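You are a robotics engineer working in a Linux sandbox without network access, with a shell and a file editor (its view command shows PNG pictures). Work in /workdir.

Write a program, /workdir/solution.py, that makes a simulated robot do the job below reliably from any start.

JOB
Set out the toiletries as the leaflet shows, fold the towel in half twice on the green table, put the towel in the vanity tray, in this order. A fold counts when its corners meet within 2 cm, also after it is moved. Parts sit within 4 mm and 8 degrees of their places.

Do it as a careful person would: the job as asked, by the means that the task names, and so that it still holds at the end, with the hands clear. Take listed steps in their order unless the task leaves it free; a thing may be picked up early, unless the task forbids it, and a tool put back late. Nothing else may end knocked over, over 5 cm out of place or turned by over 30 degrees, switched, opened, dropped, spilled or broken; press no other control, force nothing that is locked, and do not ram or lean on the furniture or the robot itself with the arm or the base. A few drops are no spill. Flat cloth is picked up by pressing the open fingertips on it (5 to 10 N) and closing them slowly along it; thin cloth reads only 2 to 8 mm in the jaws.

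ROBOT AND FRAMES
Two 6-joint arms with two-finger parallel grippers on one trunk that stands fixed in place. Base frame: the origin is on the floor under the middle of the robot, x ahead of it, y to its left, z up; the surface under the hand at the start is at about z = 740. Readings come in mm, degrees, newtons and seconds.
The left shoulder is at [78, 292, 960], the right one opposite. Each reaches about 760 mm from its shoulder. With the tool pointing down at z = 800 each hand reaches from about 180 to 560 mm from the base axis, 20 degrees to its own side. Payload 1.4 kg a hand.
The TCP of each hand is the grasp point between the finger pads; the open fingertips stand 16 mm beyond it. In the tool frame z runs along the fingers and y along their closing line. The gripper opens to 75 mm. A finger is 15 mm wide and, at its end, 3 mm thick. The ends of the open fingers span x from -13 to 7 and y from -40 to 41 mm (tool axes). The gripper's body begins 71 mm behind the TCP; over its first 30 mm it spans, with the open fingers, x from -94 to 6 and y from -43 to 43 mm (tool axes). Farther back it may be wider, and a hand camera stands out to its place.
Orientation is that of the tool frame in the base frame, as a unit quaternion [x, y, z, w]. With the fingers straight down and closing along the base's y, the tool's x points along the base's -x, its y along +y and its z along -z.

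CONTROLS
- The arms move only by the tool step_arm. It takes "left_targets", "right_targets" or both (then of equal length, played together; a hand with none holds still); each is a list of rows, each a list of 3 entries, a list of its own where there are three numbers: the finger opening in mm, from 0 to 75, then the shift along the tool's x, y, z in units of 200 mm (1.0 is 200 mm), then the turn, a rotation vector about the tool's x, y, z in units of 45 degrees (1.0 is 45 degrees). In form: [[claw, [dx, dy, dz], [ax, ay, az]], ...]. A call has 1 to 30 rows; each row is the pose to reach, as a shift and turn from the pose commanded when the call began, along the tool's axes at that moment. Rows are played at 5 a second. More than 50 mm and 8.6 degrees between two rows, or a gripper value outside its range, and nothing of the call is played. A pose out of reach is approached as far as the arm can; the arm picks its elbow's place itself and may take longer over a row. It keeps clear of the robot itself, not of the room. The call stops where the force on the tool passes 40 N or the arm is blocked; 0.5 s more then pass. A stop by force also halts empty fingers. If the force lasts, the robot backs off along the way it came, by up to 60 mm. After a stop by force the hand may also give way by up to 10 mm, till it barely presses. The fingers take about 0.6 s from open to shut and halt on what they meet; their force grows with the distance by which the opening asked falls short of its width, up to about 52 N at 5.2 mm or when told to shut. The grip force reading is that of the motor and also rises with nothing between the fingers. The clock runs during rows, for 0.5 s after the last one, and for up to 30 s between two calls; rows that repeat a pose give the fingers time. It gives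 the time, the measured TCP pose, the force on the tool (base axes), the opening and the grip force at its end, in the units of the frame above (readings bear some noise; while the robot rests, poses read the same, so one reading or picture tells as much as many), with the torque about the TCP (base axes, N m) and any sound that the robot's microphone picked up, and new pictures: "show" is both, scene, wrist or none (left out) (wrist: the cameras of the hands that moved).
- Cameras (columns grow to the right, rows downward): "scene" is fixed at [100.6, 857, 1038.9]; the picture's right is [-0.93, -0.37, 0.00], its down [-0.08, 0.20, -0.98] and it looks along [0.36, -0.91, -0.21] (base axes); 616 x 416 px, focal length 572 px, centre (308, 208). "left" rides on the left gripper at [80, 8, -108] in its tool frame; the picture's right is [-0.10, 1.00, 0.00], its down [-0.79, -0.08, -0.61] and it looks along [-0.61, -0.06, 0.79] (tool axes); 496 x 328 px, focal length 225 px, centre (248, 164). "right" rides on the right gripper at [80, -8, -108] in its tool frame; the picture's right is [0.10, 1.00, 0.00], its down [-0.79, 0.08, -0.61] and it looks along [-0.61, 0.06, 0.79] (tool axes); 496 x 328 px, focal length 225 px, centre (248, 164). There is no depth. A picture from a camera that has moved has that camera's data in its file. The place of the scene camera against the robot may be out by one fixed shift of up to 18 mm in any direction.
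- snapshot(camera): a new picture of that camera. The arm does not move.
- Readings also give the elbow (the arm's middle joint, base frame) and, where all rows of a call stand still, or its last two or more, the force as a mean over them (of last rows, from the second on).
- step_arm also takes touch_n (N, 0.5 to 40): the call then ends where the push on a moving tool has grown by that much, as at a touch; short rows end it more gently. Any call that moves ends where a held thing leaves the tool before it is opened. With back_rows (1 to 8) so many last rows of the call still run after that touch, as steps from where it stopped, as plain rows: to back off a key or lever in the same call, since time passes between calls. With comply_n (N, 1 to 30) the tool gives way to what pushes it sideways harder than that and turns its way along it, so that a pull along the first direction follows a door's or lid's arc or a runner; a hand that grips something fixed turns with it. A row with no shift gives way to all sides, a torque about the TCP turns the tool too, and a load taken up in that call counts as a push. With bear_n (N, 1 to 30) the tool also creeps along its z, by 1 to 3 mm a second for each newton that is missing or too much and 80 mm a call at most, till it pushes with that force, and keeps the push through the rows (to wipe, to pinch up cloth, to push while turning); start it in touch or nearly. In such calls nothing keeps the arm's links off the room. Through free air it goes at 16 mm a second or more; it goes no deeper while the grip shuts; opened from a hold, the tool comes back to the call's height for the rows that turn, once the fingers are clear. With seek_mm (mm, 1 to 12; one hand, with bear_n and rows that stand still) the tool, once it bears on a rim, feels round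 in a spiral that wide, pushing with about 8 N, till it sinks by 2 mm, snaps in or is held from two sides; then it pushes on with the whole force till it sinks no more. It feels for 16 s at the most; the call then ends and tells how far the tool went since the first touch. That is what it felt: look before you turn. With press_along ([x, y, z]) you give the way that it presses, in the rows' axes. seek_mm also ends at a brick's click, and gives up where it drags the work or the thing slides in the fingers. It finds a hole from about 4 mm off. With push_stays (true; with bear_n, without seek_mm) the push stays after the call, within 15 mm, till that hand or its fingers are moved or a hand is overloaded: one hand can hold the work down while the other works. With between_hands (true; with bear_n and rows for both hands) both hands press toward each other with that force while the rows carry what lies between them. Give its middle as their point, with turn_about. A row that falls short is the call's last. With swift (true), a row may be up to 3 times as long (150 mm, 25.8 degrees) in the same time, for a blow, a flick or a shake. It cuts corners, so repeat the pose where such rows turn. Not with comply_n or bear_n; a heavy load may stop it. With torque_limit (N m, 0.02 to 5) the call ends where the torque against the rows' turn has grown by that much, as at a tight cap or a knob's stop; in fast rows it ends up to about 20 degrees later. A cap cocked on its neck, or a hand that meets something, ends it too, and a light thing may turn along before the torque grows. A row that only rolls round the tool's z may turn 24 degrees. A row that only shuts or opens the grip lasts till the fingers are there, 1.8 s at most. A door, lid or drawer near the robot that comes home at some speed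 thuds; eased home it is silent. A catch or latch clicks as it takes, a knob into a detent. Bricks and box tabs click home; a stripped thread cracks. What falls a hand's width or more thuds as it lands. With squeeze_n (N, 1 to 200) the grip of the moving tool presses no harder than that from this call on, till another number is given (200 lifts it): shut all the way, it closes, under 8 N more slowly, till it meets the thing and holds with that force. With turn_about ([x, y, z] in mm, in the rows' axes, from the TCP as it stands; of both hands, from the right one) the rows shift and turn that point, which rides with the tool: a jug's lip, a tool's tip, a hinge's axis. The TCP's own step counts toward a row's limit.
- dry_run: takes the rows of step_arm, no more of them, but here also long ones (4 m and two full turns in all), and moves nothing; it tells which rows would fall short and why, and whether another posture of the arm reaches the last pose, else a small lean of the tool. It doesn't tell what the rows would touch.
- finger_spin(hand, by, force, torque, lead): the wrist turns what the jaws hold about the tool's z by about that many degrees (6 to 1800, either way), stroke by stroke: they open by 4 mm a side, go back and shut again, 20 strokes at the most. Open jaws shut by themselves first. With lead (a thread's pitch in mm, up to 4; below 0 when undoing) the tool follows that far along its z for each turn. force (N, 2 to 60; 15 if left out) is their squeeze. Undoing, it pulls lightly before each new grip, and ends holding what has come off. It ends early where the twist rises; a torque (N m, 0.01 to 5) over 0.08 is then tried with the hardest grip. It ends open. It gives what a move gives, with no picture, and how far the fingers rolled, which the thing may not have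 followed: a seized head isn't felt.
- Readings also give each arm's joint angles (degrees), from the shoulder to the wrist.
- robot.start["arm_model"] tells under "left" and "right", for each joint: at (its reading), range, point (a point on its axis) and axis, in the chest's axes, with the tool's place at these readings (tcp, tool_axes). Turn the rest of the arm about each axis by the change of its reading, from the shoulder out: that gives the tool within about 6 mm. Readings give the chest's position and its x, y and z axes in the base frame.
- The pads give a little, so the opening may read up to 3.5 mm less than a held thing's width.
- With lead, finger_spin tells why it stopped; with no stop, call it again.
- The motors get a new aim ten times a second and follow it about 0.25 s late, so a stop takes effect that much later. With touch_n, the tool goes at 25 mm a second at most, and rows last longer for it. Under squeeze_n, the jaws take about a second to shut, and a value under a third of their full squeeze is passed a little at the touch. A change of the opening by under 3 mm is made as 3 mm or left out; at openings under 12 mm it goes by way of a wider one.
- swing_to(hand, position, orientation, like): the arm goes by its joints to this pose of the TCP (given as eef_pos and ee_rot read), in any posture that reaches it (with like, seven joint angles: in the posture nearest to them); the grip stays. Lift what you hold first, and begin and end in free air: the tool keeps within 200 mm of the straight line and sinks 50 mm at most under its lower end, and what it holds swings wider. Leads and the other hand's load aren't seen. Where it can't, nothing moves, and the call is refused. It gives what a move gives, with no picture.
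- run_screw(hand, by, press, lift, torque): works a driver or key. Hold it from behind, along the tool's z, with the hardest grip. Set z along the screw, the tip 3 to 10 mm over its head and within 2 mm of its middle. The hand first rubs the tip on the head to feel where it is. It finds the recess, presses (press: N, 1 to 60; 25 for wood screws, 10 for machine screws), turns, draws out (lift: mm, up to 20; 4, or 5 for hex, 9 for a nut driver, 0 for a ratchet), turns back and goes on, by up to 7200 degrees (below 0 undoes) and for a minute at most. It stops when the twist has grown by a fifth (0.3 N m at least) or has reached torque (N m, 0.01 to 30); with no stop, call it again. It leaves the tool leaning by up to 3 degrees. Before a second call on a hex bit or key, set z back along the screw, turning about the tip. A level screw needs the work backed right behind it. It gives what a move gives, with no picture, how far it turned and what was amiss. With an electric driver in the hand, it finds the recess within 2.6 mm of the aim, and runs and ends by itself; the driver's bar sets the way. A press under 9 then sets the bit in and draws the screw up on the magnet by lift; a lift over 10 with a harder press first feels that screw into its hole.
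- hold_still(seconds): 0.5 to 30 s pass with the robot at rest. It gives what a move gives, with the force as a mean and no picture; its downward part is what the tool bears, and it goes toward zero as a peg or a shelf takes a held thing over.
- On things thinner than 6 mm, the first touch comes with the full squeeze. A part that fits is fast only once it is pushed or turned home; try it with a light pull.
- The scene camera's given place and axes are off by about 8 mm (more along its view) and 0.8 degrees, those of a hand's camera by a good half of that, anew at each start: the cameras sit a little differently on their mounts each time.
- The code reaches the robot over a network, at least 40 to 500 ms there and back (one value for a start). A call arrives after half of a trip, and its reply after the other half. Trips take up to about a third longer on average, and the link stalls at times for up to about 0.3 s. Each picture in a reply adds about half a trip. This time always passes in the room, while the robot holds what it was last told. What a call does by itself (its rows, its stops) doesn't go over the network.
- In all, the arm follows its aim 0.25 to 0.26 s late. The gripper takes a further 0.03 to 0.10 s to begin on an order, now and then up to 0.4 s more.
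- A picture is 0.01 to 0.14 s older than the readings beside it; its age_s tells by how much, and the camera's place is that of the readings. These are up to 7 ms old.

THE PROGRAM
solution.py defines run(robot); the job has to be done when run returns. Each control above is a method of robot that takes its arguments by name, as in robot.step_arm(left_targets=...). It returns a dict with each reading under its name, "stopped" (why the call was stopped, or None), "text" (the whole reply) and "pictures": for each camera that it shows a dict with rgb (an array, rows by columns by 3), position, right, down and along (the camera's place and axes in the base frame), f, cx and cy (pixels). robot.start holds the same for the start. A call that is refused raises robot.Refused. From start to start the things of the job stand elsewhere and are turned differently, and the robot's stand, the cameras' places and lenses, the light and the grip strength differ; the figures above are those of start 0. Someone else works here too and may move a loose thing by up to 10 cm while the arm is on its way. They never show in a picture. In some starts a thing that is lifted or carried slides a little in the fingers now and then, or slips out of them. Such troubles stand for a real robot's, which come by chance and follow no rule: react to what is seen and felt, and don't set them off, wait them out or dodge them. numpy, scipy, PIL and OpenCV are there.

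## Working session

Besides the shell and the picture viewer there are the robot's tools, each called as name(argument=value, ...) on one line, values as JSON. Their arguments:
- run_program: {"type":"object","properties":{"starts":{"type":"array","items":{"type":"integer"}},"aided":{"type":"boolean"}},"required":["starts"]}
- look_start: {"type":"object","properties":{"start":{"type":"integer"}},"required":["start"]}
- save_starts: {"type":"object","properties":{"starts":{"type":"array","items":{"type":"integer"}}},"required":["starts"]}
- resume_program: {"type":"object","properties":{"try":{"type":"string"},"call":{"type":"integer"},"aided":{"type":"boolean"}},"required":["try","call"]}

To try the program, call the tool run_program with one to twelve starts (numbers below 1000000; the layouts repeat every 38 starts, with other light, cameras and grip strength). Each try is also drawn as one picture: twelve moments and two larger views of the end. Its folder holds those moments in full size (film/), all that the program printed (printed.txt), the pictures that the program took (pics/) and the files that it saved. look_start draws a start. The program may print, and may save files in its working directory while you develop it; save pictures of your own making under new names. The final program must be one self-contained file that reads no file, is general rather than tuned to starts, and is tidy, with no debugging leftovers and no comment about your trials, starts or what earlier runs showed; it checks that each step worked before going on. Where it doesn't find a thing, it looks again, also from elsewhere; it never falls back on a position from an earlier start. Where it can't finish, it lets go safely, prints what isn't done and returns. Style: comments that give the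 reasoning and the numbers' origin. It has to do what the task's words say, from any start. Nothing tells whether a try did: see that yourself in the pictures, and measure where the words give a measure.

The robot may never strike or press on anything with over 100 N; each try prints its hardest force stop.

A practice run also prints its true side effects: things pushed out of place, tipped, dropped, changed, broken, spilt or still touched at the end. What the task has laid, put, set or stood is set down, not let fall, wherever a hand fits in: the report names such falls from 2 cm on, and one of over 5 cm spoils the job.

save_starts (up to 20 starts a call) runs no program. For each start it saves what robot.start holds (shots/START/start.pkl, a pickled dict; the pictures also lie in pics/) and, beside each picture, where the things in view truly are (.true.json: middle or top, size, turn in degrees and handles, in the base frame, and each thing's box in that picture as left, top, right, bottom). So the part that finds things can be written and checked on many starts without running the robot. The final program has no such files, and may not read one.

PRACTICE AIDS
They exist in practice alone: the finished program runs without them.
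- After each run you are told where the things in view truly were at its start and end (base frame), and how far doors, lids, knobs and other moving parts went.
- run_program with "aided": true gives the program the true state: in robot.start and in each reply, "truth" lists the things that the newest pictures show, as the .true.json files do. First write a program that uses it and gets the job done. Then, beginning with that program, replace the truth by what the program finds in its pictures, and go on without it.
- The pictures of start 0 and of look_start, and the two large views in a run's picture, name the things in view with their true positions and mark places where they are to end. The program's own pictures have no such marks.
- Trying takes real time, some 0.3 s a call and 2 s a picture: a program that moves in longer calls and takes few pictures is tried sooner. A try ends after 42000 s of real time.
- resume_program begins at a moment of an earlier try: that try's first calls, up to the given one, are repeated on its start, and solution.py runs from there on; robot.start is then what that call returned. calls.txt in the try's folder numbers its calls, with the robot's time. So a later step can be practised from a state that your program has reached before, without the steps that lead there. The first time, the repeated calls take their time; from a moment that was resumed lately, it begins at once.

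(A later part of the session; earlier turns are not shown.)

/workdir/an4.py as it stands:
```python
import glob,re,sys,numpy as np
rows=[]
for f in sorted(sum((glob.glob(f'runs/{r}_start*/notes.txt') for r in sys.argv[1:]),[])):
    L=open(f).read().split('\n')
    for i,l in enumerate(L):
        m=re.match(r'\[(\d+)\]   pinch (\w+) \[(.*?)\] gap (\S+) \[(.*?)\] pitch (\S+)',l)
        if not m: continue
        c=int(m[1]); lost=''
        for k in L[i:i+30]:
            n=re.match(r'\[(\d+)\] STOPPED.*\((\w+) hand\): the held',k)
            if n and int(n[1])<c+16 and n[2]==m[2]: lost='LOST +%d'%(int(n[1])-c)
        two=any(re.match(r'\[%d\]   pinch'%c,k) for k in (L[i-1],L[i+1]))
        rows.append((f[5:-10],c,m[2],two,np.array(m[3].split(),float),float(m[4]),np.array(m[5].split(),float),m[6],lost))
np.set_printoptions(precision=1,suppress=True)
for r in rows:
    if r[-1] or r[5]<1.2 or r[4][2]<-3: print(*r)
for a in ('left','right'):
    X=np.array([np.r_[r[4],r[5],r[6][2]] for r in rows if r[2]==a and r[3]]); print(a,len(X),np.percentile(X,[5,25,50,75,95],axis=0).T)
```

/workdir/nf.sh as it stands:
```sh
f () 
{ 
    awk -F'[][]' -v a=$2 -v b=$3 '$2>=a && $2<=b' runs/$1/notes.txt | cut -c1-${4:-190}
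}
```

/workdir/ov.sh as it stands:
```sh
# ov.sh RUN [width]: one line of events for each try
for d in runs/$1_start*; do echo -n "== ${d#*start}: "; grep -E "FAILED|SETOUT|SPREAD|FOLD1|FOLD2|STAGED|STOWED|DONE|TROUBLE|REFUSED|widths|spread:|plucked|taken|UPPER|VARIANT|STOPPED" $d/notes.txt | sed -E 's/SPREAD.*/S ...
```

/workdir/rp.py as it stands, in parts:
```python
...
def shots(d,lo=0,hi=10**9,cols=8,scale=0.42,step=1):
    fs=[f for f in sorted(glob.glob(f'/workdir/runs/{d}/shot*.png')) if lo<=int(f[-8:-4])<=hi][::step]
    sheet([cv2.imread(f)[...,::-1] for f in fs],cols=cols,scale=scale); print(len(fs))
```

run_program(starts=[139,141,142,143,144,145,146,147,148,149,165,171], aided=true)

```text
start 139: the program ran to its end; ended at 778 s after 495 calls; force stops 0; side effects: none; picture: runs/047_start139/film.png
truly, at the start (base frame, mm): lotion bottle middle [414.0, 38.0, 779.0], turned 131.0 degrees; mouthwash bottle middle [493.0, -456.0, 779.0], turned -11.0 degrees; bath gel bottle middle [328.0, -167.0, 779.0], turned -65.0 degrees; dental kit middle [344.0, -353.0, 785.0], turned -90.0 degrees; wrapped soap middle [348.0, -498.0, 750.0], turned 59.0 degrees; towel middle [490.0, 155.0, 762.0], its own corners [[499.0, 188.0, 743.0], [491.0, 34.0, 743.0], [488.0, 47.0, 752.0], [420.0, 258.0, 743.0]], 31% lying open; green table top [630.0, 20.0, 740.0], turned -90.0 degrees; vanity tray top [520.0, -241.0, 746.0], turned -90.0 degrees; vanity tray middle [520.0, -275.0, 752.0], turned -90.0 degrees
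truly, at the end (base frame, mm): lotion bottle middle [630.0, -378.0, 787.0], turned 67.0 degrees; mouthwash bottle middle [581.0, -379.0, 787.0], turned -10.0 degrees; bath gel bottle middle [529.0, -379.0, 787.0], turned -87.0 degrees; dental kit middle [479.0, -379.0, 793.0], turned -90.0 degrees; wrapped soap middle [421.0, -378.0, 768.0], turned 89.0 degrees; towel middle [488.0, -243.0, 759.0], its own corners [[430.0, -144.0, 749.0], [433.0, -150.0, 773.0], [437.0, -141.0, 771.0], [433.0, -144.0, 764.0]], 26% lying open; green table top [630.0, 20.0, 740.0], turned -90.0 degrees; vanity tray top [520.0, -241.0, 746.0], turned -90.0 degrees; vanity tray middle [520.0, -275.0, 752.0], turned -90.0 degrees

start 141: the program ran to its end; ended at 1000 s after 537 calls; force stops 0; side effects: none; picture: runs/047_start141/film.png
truly, at the start (base frame, mm): lotion bottle middle [306.0, 49.0, 779.0], turned 71.0 degrees; mouthwash bottle middle [393.0, 148.0, 779.0], turned -16.0 degrees; bath gel bottle middle [375.0, 214.0, 779.0], turned 80.0 degrees; dental kit middle [314.0, -73.0, 785.0], turned -21.0 degrees; wrapped soap middle [325.0, -300.0, 750.0], turned -52.0 degrees; towel middle [502.0, 281.0, 761.0], its own corners [[509.0, 315.0, 743.0], [551.0, 198.0, 744.0], [473.0, 180.0, 775.0], [433.0, 384.0, 743.0]], 30% lying open; green table top [630.0, 170.0, 740.0], turned -90.0 degrees; vanity tray top [520.0, -91.0, 746.0], turned -90.0 degrees; vanity tray middle [520.0, -125.0, 752.0], turned -90.0 degrees
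truly, at the end (base frame, mm): lotion bottle middle [631.0, -228.0, 787.0], turned 16.0 degrees; mouthwash bottle middle [580.0, -229.0, 787.0], turned -63.0 degrees; bath gel bottle middle [530.0, -227.0, 787.0], turned 38.0 degrees; dental kit middle [481.0, -229.0, 793.0], turned -90.0 degrees; wrapped soap middle [421.0, -229.0, 768.0], turned -87.0 degrees; towel middle [475.0, -99.0, 760.0], its own corners [[407.0, -8.0, 750.0], [411.0, -10.0, 771.0], [415.0, 0.0, 761.0], [408.0, -5.0, 756.0]], 25% lying open; green table top [630.0, 170.0, 740.0], turned -90.0 degrees; vanity tray top [520.0, -91.0, 746.0], turned -90.0 degrees; vanity tray middle [520.0, -125.0, 752.0], turned -90.0 degrees

start 142: the program ran to its end; ended at 843 s after 562 calls; force stops 0; side effects: none; picture: runs/047_start142/film.png
truly, at the start (base frame, mm): lotion bottle middle [278.0, -42.0, 779.0], turned 67.0 degrees; mouthwash bottle middle [453.0, 66.0, 779.0], turned -37.0 degrees; bath gel bottle middle [244.0, 29.0, 779.0], turned -114.0 degrees; dental kit middle [283.0, -209.0, 785.0], turned -164.0 degrees; wrapped soap middle [369.0, -370.0, 750.0], turned -49.0 degrees; towel middle [380.0, 237.0, 763.0], its own corners [[365.0, 267.0, 743.0], [469.0, 214.0, 744.0], [427.0, 146.0, 771.0], [261.0, 271.0, 743.0]], 28% lying open; green table top [580.0, 120.0, 740.0], turned -90.0 degrees; vanity tray top [470.0, -141.0, 746.0], turned -90.0 degrees; vanity tray middle [470.0, -175.0, 752.0], turned -90.0 degrees
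truly, at the end (base frame, mm): lotion bottle middle [580.0, -278.0, 787.0], turned 1.0 degrees; mouthwash bottle middle [529.0, -278.0, 787.0], turned -79.0 degrees; bath gel bottle middle [480.0, -279.0, 787.0], turned -143.0 degrees; dental kit middle [430.0, -279.0, 793.0], turned 90.0 degrees; wrapped soap middle [371.0, -279.0, 768.0], turned -42.0 degrees; towel middle [430.0, -151.0, 760.0], its own corners [[366.0, -56.0, 749.0], [366.0, -63.0, 767.0], [369.0, -51.0, 761.0], [364.0, -56.0, 755.0]], 25% lying open; green table top [580.0, 120.0, 740.0], turned -90.0 degrees; vanity tray top [470.0, -141.0, 746.0], turned -90.0 degrees; vanity tray middle [470.0, -175.0, 752.0], turned -90.0 degrees

start 143: the program ran to its end; ended at 874 s after 451 calls; force stops 0; side effects: none; picture: runs/047_start143/film.png
truly, at the start (base frame, mm): lotion bottle middle [370.0, 47.0, 779.0], turned 150.0 degrees; mouthwash bottle middle [390.0, -257.0, 779.0], turned 131.0 degrees; bath gel bottle middle [385.0, -203.0, 779.0], turned 78.0 degrees; dental kit middle [461.0, -386.0, 785.0], turned -49.0 degrees; wrapped soap middle [557.0, -380.0, 750.0], turned -123.0 degrees; towel middle [537.0, 222.0, 762.0], its own corners [[537.0, 257.0, 743.0], [613.0, 154.0, 743.0], [539.0, 118.0, 769.0], [440.0, 296.0, 743.0]], 29% lying open; green table top [680.0, 120.0, 740.0], turned -90.0 degrees; vanity tray top [570.0, -141.0, 746.0], turned -90.0 degrees
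truly, at the end (base frame, mm): lotion bottle middle [679.0, -279.0, 787.0], turned 108.0 degrees; mouthwash bottle middle [630.0, -278.0, 787.0], turned 81.0 degrees; bath gel bottle middle [580.0, -278.0, 787.0], turned 62.0 degrees; dental kit middle [531.0, -278.0, 793.0], turned -90.0 degrees; wrapped soap middle [471.0, -279.0, 768.0], turned -113.0 degrees; towel middle [536.0, -147.0, 759.0], its own corners [[471.0, -51.0, 752.0], [475.0, -63.0, 771.0], [480.0, -44.0, 760.0], [474.0, -50.0, 757.0]], 25% lying open; green table top [680.0, 120.0, 740.0], turned -90.0 degrees; vanity tray top [570.0, -141.0, 746.0], turned -90.0 degrees; vanity tray middle [570.0, -175.0, 752.0], turned -90.0 degrees

start 144: the program ran to its end; ended at 1202 s after 593 calls; force stops 0; side effects: none; picture: runs/047_start144/film.png
truly, at the start (base frame, mm): lotion bottle middle [351.0, -329.0, 779.0], turned -90.0 degrees; mouthwash bottle middle [340.0, -242.0, 779.0], turned -90.0 degrees; bath gel bottle middle [340.0, -62.0, 779.0], turned -22.0 degrees; dental kit middle [351.0, -494.0, 785.0], turned -139.0 degrees; wrapped soap middle [293.0, -316.0, 750.0], turned 176.0 degrees; towel middle [494.0, 85.0, 762.0], its own corners [[490.0, 121.0, 743.0], [570.0, 25.0, 744.0], [504.0, -18.0, 777.0], [389.0, 159.0, 743.0]], 28% lying open; green table top [630.0, 20.0, 740.0], turned -90.0 degrees; vanity tray top [520.0, -241.0, 746.0], turned -90.0 degrees; vanity tray middle [520.0, -275.0, 752.0], turned -90.0 degrees
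truly, at the end (base frame, mm): lotion bottle middle [630.0, -378.0, 787.0], turned -69.0 degrees; mouthwash bottle middle [580.0, -378.0, 787.0], turned -143.0 degrees; bath gel bottle middle [530.0, -378.0, 787.0], turned -64.0 degrees; dental kit middle [481.0, -379.0, 793.0], turned -90.0 degrees; wrapped soap middle [420.0, -379.0, 768.0], turned -133.0 degrees; towel middle [487.0, -250.0, 760.0], its own corners [[431.0, -152.0, 749.0], [429.0, -157.0, 767.0], [432.0, -148.0, 761.0], [431.0, -150.0, 755.0]], 25% lying open; vanity tray top [520.0, -241.0, 746.0], turned -90.0 degrees; vanity tray middle [520.0, -275.0, 752.0], turned -90.0 degrees

start 145: the program ran to its end; ended at 983 s after 497 calls; force stops 0; side effects: none; picture: runs/047_start145/film.png
truly, at the start (base frame, mm): lotion bottle middle [517.0, 27.0, 779.0], turned -21.0 degrees; mouthwash bottle middle [542.0, -401.0, 779.0], turned 62.0 degrees; bath gel bottle middle [430.0, 26.0, 779.0], turned -117.0 degrees; dental kit middle [383.0, -159.0, 785.0], turned 17.0 degrees; wrapped soap middle [356.0, -293.0, 750.0], turned 91.0 degrees; towel middle [517.0, 338.0, 760.0], its own corners [[536.0, 377.0, 743.0], [560.0, 254.0, 744.0], [473.0, 218.0, 743.0], [468.0, 454.0, 743.0]], 32% lying open; green table top [680.0, 120.0, 740.0], turned -90.0 degrees; vanity tray top [570.0, -141.0, 746.0], turned -90.0 degrees; vanity tray middle [570.0, -175.0, 752.0], turned -90.0 degrees
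truly, at the end (base frame, mm): lotion bottle middle [679.0, -279.0, 787.0], turned -53.0 degrees; mouthwash bottle middle [630.0, -278.0, 787.0], turned 80.0 degrees; bath gel bottle middle [581.0, -279.0, 787.0], turned -164.0 degrees; dental kit middle [530.0, -279.0, 793.0], turned -89.0 degrees; wrapped soap middle [471.0, -279.0, 768.0], turned 94.0 degrees; towel middle [531.0, -156.0, 760.0], its own corners [[470.0, -60.0, 749.0], [468.0, -69.0, 767.0], [474.0, -57.0, 761.0], [469.0, -57.0, 755.0]], 25% lying open; green table top [680.0, 120.0, 740.0], turned -90.0 degrees; vanity tray top [570.0, -141.0, 746.0], turned -90.0 degrees; vanity tray middle [570.0, -175.0, 752.0], turned -90.0 degrees

start 146: the program ran to its end; ended at 930 s after 465 calls; force stops 0; side effects: none; picture: runs/047_start146/film.png
truly, at the start (base frame, mm): lotion bottle middle [415.0, 105.0, 779.0], turned -99.0 degrees; mouthwash bottle middle [497.0, 106.0, 779.0], turned 103.0 degrees; bath gel bottle middle [378.0, -181.0, 779.0], turned -125.0 degrees; dental kit middle [395.0, -283.0, 785.0], turned -49.0 degrees; wrapped soap middle [396.0, -374.0, 750.0], turned -94.0 degrees; towel middle [540.0, 283.0, 760.0], its own corners [[560.0, 322.0, 743.0], [590.0, 206.0, 744.0], [498.0, 155.0, 743.0], [482.0, 408.0, 743.0]], 34% lying open; green table top [680.0, 120.0, 740.0], turned -90.0 degrees; vanity tray top [570.0, -141.0, 746.0], turned -90.0 degrees; vanity tray middle [570.0, -175.0, 752.0], turned -90.0 degrees
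truly, at the end (base frame, mm): lotion bottle middle [679.0, -277.0, 787.0], turned -144.0 degrees; mouthwash bottle middle [630.0, -278.0, 787.0], turned 56.0 degrees; bath gel bottle middle [581.0, -279.0, 787.0], turned -143.0 degrees; dental kit middle [530.0, -279.0, 793.0], turned -90.0 degrees; wrapped soap middle [472.0, -278.0, 768.0], turned -80.0 degrees; towel middle [529.0, -146.0, 759.0], its own corners [[461.0, -57.0, 749.0], [459.0, -59.0, 767.0], [465.0, -48.0, 761.0], [463.0, -53.0, 755.0]], 25% lying open; green table top [680.0, 120.0, 740.0], turned -90.0 degrees; vanity tray top [570.0, -141.0, 746.0], turned -90.0 degrees; vanity tray middle [570.0, -175.0, 752.0], turned -90.0 degrees

start 147: the program ran to its end; ended at 899 s after 475 calls; force stops 0; side effects: none; picture: runs/047_start147/film.png
truly, at the start (base frame, mm): lotion bottle middle [295.0, -3.0, 779.0], turned -53.0 degrees; mouthwash bottle middle [284.0, -90.0, 779.0], turned 28.0 degrees; bath gel bottle middle [320.0, 138.0, 779.0], turned 10.0 degrees; dental kit middle [434.0, 41.0, 785.0], turned 151.0 degrees; wrapped soap middle [359.0, -408.0, 750.0], turned 85.0 degrees; towel middle [373.0, 310.0, 760.0], its own corners [[378.0, 341.0, 743.0], [365.0, 189.0, 743.0], [362.0, 202.0, 755.0], [301.0, 406.0, 743.0]], 30% lying open; green table top [580.0, 120.0, 740.0], turned -90.0 degrees; vanity tray top [470.0, -141.0, 746.0], turned -90.0 degrees; vanity tray middle [470.0, -175.0, 752.0], turned -90.0 degrees
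truly, at the end (base frame, mm): lotion bottle middle [579.0, -278.0, 787.0], turned -116.0 degrees; mouthwash bottle middle [531.0, -278.0, 787.0], turned -22.0 degrees; bath gel bottle middle [481.0, -279.0, 787.0], turned -52.0 degrees; dental kit middle [431.0, -279.0, 793.0], turned 91.0 degrees; wrapped soap middle [371.0, -279.0, 768.0], turned 105.0 degrees; towel middle [438.0, -144.0, 759.0], its own corners [[382.0, -44.0, 749.0], [384.0, -51.0, 772.0], [384.0, -40.0, 770.0], [386.0, -44.0, 762.0]], 26% lying open; green table top [580.0, 120.0, 740.0], turned -90.0 degrees; vanity tray top [470.0, -141.0, 746.0], turned -90.0 degrees; vanity tray middle [470.0, -175.0, 752.0], turned -90.0 degrees

start 148: the program ran to its end; ended at 5413 s after 2677 calls; force stops 0; side effects: none; picture: runs/047_start148/film.png
truly, at the start (base frame, mm): lotion bottle middle [498.0, 31.0, 779.0], turned -170.0 degrees; mouthwash bottle middle [346.0, 171.0, 779.0], turned -61.0 degrees; bath gel bottle middle [416.0, 131.0, 779.0], turned 146.0 degrees; dental kit middle [448.0, 84.0, 785.0], turned 20.0 degrees; wrapped soap middle [630.0, -22.0, 750.0], turned -7.0 degrees; towel middle [227.0, 544.0, 760.0], its own corners [[207.0, 569.0, 743.0], [317.0, 527.0, 743.0], [287.0, 434.0, 745.0], [108.0, 564.0, 743.0]], 31% lying open; green table top [431.0, 530.0, 740.0], turned -45.0 degrees; vanity tray top [538.0, 268.0, 746.0], turned -45.0 degrees; vanity tray middle [562.0, 244.0, 752.0], turned -45.0 degrees
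truly, at the end (base frame, mm): lotion bottle middle [714.0, 249.0, 787.0], turned 150.0 degrees; mouthwash bottle middle [679.0, 213.0, 787.0], turned -19.0 degrees; bath gel bottle middle [643.0, 177.0, 787.0], turned -179.0 degrees; dental kit middle [608.0, 143.0, 793.0], turned 135.0 degrees; wrapped soap middle [566.0, 100.0, 768.0], turned 42.0 degrees; towel middle [516.0, 237.0, 760.0], its own corners [[400.0, 255.0, 756.0], [410.0, 275.0, 764.0], [408.0, 248.0, 766.0], [401.0, 256.0, 750.0]], 26% lying open; green table top [431.0, 530.0, 740.0], turned -45.0 degrees; vanity tray top [538.0, 268.0, 746.0], turned -45.0 degrees

start 149: the program ran to its end; ended at 996 s after 514 calls; force stops 0; side effects: none; picture: runs/047_start149/film.png
truly, at the start (base frame, mm): lotion bottle middle [468.0, -318.0, 779.0], turned 162.0 degrees; mouthwash bottle middle [342.0, -114.0, 779.0], turned 21.0 degrees; bath gel bottle middle [355.0, 53.0, 779.0], turned -141.0 degrees; dental kit middle [432.0, 57.0, 785.0], turned 46.0 degrees; wrapped soap middle [332.0, -245.0, 750.0], turned -83.0 degrees; towel middle [448.0, 294.0, 761.0], its own corners [[448.0, 334.0, 743.0], [525.0, 232.0, 743.0], [462.0, 184.0, 751.0], [349.0, 374.0, 743.0]], 28% lying open; green table top [630.0, 170.0, 740.0], turned -90.0 degrees; vanity tray top [520.0, -91.0, 746.0], turned -90.0 degrees; vanity tray middle [520.0, -125.0, 752.0], turned -90.0 degrees
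truly, at the end (base frame, mm): lotion bottle middle [630.0, -228.0, 787.0], turned 171.0 degrees; mouthwash bottle middle [579.0, -228.0, 787.0], turned -12.0 degrees; bath gel bottle middle [531.0, -229.0, 787.0], turned -171.0 degrees; dental kit middle [480.0, -229.0, 793.0], turned -89.0 degrees; wrapped soap middle [420.0, -229.0, 768.0], turned -105.0 degrees; towel middle [479.0, -103.0, 760.0], its own corners [[414.0, -8.0, 749.0], [419.0, -15.0, 767.0], [420.0, -1.0, 761.0], [415.0, -7.0, 755.0]], 26% lying open; green table top [630.0, 170.0, 740.0], turned -90.0 degrees; vanity tray top [520.0, -91.0, 746.0], turned -90.0 degrees; vanity tray middle [520.0, -125.0, 752.0], turned -90.0 degrees

start 165: the program ran to its end; ended at 1326 s after 654 calls; force stops 0; side effects: none; picture: runs/047_start165/film.png
truly, at the start (base frame, mm): lotion bottle middle [270.0, 115.0, 779.0], turned -143.0 degrees; mouthwash bottle middle [284.0, -80.0, 779.0], turned -58.0 degrees; bath gel bottle middle [272.0, -160.0, 779.0], turned 47.0 degrees; dental kit middle [286.0, -343.0, 785.0], turned 84.0 degrees; wrapped soap middle [260.0, -235.0, 750.0], turned -89.0 degrees; towel middle [490.0, 289.0, 761.0], its own corners [[498.0, 322.0, 743.0], [557.0, 204.0, 743.0], [498.0, 183.0, 768.0], [399.0, 400.0, 743.0]], 30% lying open; green table top [580.0, 170.0, 740.0], turned -90.0 degrees; vanity tray top [470.0, -91.0, 746.0], turned -90.0 degrees; vanity tray middle [470.0, -125.0, 752.0], turned -90.0 degrees
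truly, at the end (base frame, mm): lotion bottle middle [581.0, -228.0, 787.0], turned 154.0 degrees; mouthwash bottle middle [531.0, -228.0, 787.0], turned -109.0 degrees; bath gel bottle middle [481.0, -228.0, 787.0], turned 6.0 degrees; dental kit middle [431.0, -229.0, 793.0], turned 91.0 degrees; wrapped soap middle [370.0, -229.0, 768.0], turned -164.0 degrees; towel middle [434.0, -97.0, 759.0], its own corners [[377.0, 0.0, 750.0], [374.0, -6.0, 767.0], [379.0, 5.0, 761.0], [379.0, 4.0, 755.0]], 26% lying open; green table top [580.0, 170.0, 740.0], turned -90.0 degrees; vanity tray top [470.0, -91.0, 746.0], turned -90.0 degrees; vanity tray middle [470.0, -125.0, 752.0], turned -90.0 degrees

start 171: the program ran to its end; ended at 1174 s after 809 calls; force stops 0; side effects: none; picture: runs/047_start171/film.png
truly, at the start (base frame, mm): lotion bottle middle [235.0, 246.0, 779.0], turned -159.0 degrees; mouthwash bottle middle [397.0, 119.0, 779.0], turned -100.0 degrees; bath gel bottle middle [389.0, 295.0, 779.0], turned -135.0 degrees; dental kit middle [433.0, 67.0, 785.0], turned -46.0 degrees; wrapped soap middle [536.0, -25.0, 750.0], turned -45.0 degrees; towel middle [313.0, 524.0, 761.0], its own corners [[291.0, 548.0, 743.0], [411.0, 520.0, 744.0], [382.0, 442.0, 765.0], [192.0, 518.0, 743.0]], 29% lying open; green table top [467.0, 495.0, 740.0], turned -45.0 degrees; vanity tray top [573.0, 233.0, 746.0], turned -45.0 degrees; leaflet middle [669.0, 507.0, 873.0], turned -48.0 degrees
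truly, at the end (base frame, mm): lotion bottle middle [750.0, 213.0, 787.0], turned -149.0 degrees; mouthwash bottle middle [714.0, 177.0, 787.0], turned -71.0 degrees; bath gel bottle middle [678.0, 142.0, 787.0], turned -135.0 degrees; dental kit middle [642.0, 107.0, 793.0], turned -44.0 degrees; wrapped soap middle [601.0, 66.0, 768.0], turned -42.0 degrees; towel middle [556.0, 204.0, 759.0], its own corners [[446.0, 227.0, 749.0], [449.0, 231.0, 769.0], [441.0, 235.0, 760.0], [444.0, 230.0, 754.0]], 25% lying open; green table top [467.0, 495.0, 740.0], turned -45.0 degrees; vanity tray top [574.0, 232.0, 746.0], turned -45.0 degrees; leaflet middle [669.0, 507.0, 873.0], turned -48.0 degrees
```

```bash
cd /workdir; bash ov.sh 047 800; python3 an8.py 047 | tail -2; python3 an4.py 046 | tail -10 | tr '\n' ' '; python3 an4.py 047
```

```text
== 139: [217] SETOUT [347] SPREAD [376] FOLD1 [6, 11] [389] widths [141. 142.2] [413] FOLD2 [10] [460] STAGED 12 [487] STOWED 9 [495] DONE 
== 141: [216] SETOUT [329] taken [387] SPREAD [416] FOLD1 [6, 8] [429] widths [142.7 142.4] [453] FOLD2 [15] [504] STAGED 15 [530] STOWED 11 [537] DONE 
== 142: [218] SETOUT [417] SPREAD [446] FOLD1 [3, 7] [456] widths [141.8 142.3] [480] FOLD2 [14] [529] STAGED 14 [555] STOWED 12 [562] DONE 
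== 143: [225] SETOUT [297] SPREAD [325] FOLD1 [6, 9] [338] widths [142.5 142.8] [362] FOLD2 [13] [411] STAGED 13 [444] STOWED 19 [451] DONE 
== 144: [125] STOPPED (right hand): the held thing left the tool [129] TROUBLE (right hand): the held thing left the tool [179] TROUBLE the dental kit is no longer where it was [282] SETOUT [429] SPREAD [458] FOLD1 [5, 10] [481] widths [141.8 145.1] [505] FOLD2 [13] [561] STAGED 12 [586] STOWED 9 [593] DONE 
== 145: [219] SETOUT [342] SPREAD [370] FOLD1 [8, 9] [384] widths [139.9 141.5] [408] FOLD2 [14] [457] STAGED 13 [490] STOWED 13 [497] DONE 
== 146: [230] SETOUT [316] SPREAD [345] FOLD1 [8, 11] [358] widths [142.1 142.1] [382] FOLD2 [12] [432] STAGED 13 [458] STOWED 12 [465] DONE 
== 147: [221] SETOUT [326] SPREAD [338] STOPPED (left hand): the held thing left the tool [358] FOLD1 [4, 11] [368] widths [141.6 145.7] [392] FOLD2 [9] [441] STAGED 10 [468] STOWED 11 [475] DONE 
== 148: [205] TROUBLE the soap cannot be brought to its well [245] TROUBLE the soap is not where it was put [347] SETOUT [375] spread: the left arm did not get to its goal [391] spread: a part of the towel is out of reach [738] plucked [1009] FAILED 0 the towel could not be spread out [1308] plucked [1473] plucked [1620] spread: the left arm did not get to its goal [1679] FAILED 0 the towel could not be spread out [1790] STOPPED (left hand): the held thing left the tool [1793] plucked [2182] plucked [2350] FAILED 0 the towel could not be spread out [2531] SPREAD [2560] FOLD1 [3, 13] [2573] widths [142.5 148.1] [2597] FOLD2 [23] [2644] STAGED 24 [2670] STOWED 27 [2677] DONE 
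== 149: [245] SETOUT [367] SPREAD [395] FOLD1 [6, 13] [408] widths [142.1 144. ] [432] FOLD2 [13] [481] STAGED 12 [507] STOWED 14 [514] DONE 
== 165: [254] SETOUT [396] STOPPED (right hand): the held thing left the tool [399] taken [481] taken [506] SPREAD [534] FOLD1 [6, 12] [547] widths [141.6 143.3] [571] FOLD2 [14] [620] STAGED 14 [647] STOWED 12 [654] DONE 
== 171: [336] TROUBLE the soap does not go into its well [462] TROUBLE the soap does not go into its well [569] TROUBLE the soap is not where it was put [577] SETOUT [602] spread: a part of the towel is out of reach [665] SPREAD [693] FOLD1 [5, 15] [706] widths [142.4 143.6] [730] FOLD2 [14] [776] STAGED 13 [802] STOWED 9 [809] DONE 
[ 0.   5.4 -1.3 10.1 -0.6  5.2  1.2  9.2  0.  -2.8 13.8  1.1  1.8  5.7  6.   1.3 -6.1 13.5]
[1.2 1.8 3.9 2.1 1.4 1.7 6.6 2.6 4.1 3.5 3.5 1.8 1.6 5.  2.  2.8 3.6 4.8]
left 18 [[-13.3  -9.5  -8.   -6.3  -4. ]  [ -7.8  -6.4  -4.7  -2.2  -0.7]  [ -3.4  -2.4  -1.3  -0.1   1.9]  [  2.3   2.5   3.    4.    6.6]  [  6.2   7.2   8.2   9.4  11.9]] right 18 [[-10.   -7.4  -5.8  -5.   -4.1]  [ -8.9  -2.5   2.1   2.7   4.8]  [ -0.    1.9   3.6   5.7  10.7]  [  1.4   2.3   2.7   3.    3.6]  [  4.2   6.1   6.6   8.    8.9]] 047_start165 561 left False [ 2.9  2.4 -3. ] 4.6 [ 2.  -4.   4.2] 0 
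left 15 [[-2.1 -0.8  1.6  2.4  3.4]
 [-6.1 -4.  -3.1 -1.6  1.3]
 [-0.8 -0.1  0.9  2.8  4.9]
 [ 2.4  2.7  2.7  3.4  4.3]
 [ 5.5  6.7  7.2  8.1  9.9]]
right 15 [[ 0.6  1.9  2.2  2.9  5.3]
 [-2.2 -0.5  1.3  3.6  7.2]
 [ 2.9  4.8  5.8  7.2  8.2]
 [ 2.6  2.7  2.9  3.   3.9]
 [ 5.   5.5  5.9  6.3  6.7]]
```

```bash
cd /workdir && source nf.sh; grep -h -E "plan soap|TROUBLE" runs/047_start171/notes.txt runs/047_start148/notes.txt runs/045_start19/notes.txt runs/043_start19/notes.txt | cut -c1-120; f 047_start148 347 740 130 | grep -E "site|stroke|spread:|>>|unreached" | sed 's/  */ /g' | head -30; python3 -c "
from rp import *
shots('047_start148',347,760,cols=6,scale=0.45)"
```

```text
[225] plan soap left pitch 35.00 yaws -35.05 -45.00 cost 67.18 direct 
[336] TROUBLE the soap does not go into its well
[353] plan soap left pitch 35.00 yaws -40.54 -45.00 cost 97.59 direct 
[462] TROUBLE the soap does not go into its well
[477] plan soap right pitch 45.00 yaws 26.41 -15.00 cost 108.29 direct 
[569] TROUBLE the soap is not where it was put
[205] TROUBLE the soap cannot be brought to its well
[222] plan soap right pitch 50.00 yaws 23.07 0.00 cost 82.48 [-80. -15. 746.] 
[245] TROUBLE the soap is not where it was put
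[262] plan soap left pitch 30.00 yaws -11.70 -30.00 cost 21.30 direct 
[230] plan soap left pitch 45.00 yaws -35.16 -45.00 cost 28.09 direct 
[217] plan soap left pitch 45.00 yaws -38.24 -45.00 cost 28.14 direct 
[347] site [199.3 467.7 740. ] 20 [-95. 410. 740.] 239.89 239.89
[353] stroke [128.1 123.2 115.7 0. 22.2 -29.7 300. ] lack 240.35
[371] stroke [ 98.1 80.3 22.2 3.8 34.6 31.8 300. ] lack 181.70
[374] >> step_arm left hand out of reach, approached as far as the arm can: row 8 (row 8: the arm would meet the robot's body; 
[375] spread: the left arm did not get to its goal
[391] stroke [ 72.7 151.4 12.8 0. 0. 13.3 220. ] lack 128.21
[391] spread: a part of the towel is out of reach
[401] stroke [ 55.2 76.3 23. 0. 0. 27.4 240. ] lack 129.14
[416] stroke [ 61.9 45.3 36.4 0. 0. -7.4 100. ] lack 90.38
[431] stroke [ 58.8 34.8 24.7 0. 0. -10.8 160. ] lack 81.10
[450] stroke [ 30.4 29. 16.5 0. 0. -7.1 100. ] lack 55.21
[469] stroke [23.3 17.3 14.6 2.2 0. -6. 80. ] lack 62.77
[485] stroke [19.8 6.5 6.4 0. 0. -3.2 40. ] lack 54.73
[501] stroke [ 4.6 3.1 5.5 1. 1.3 -0. 40. ] lack 59.97
[517] stroke [ 2. 15.4 20.31 0.49 0. 0. 20. ] lack 61.15
[533] stroke [ 1.35 8.03 9.77 1.7 0. -1.72 20. ] lack 62.98
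[553] stroke [34.1 4.1 3.7 0. 0. 5.8 80. ] lack 60.96
[573] stroke [15. 31.3 32.6 14.3 0. -5.9 80. ] lack 63.31
[589] stroke [17.7 29.8 26.5 0.1 0. -3.1 40. ] lack 56.53
[605] stroke [ 2. 28.3 34.8 3. 0. -1.7 20. ] lack 62.61
[621] stroke [ 0. 27.4 34.9 0.6 0. 0. 20. ] lack 60.92
[637] stroke [ 0. 29.2 36.8 0.7 0. -0. 20. ] lack 61.99
[653] stroke [30. 31. 28.2 0. 0. 4.5 60. ] lack 63.04
[673] stroke [12.8 28.1 32.9 12.7 0. -0. 60. ] lack 66.55
[692] stroke [ 1.2 30.2 36.4 2.5 0. -1.7 20. ] lack 58.22
[711] stroke [ 0.9 30.5 36.3 1.4 8.5 -1.7 20. ] lack 58.54
[730] stroke [ 0. 29.5 38.5 0.3 0. -0. 20. ] lack 58.87
24
```

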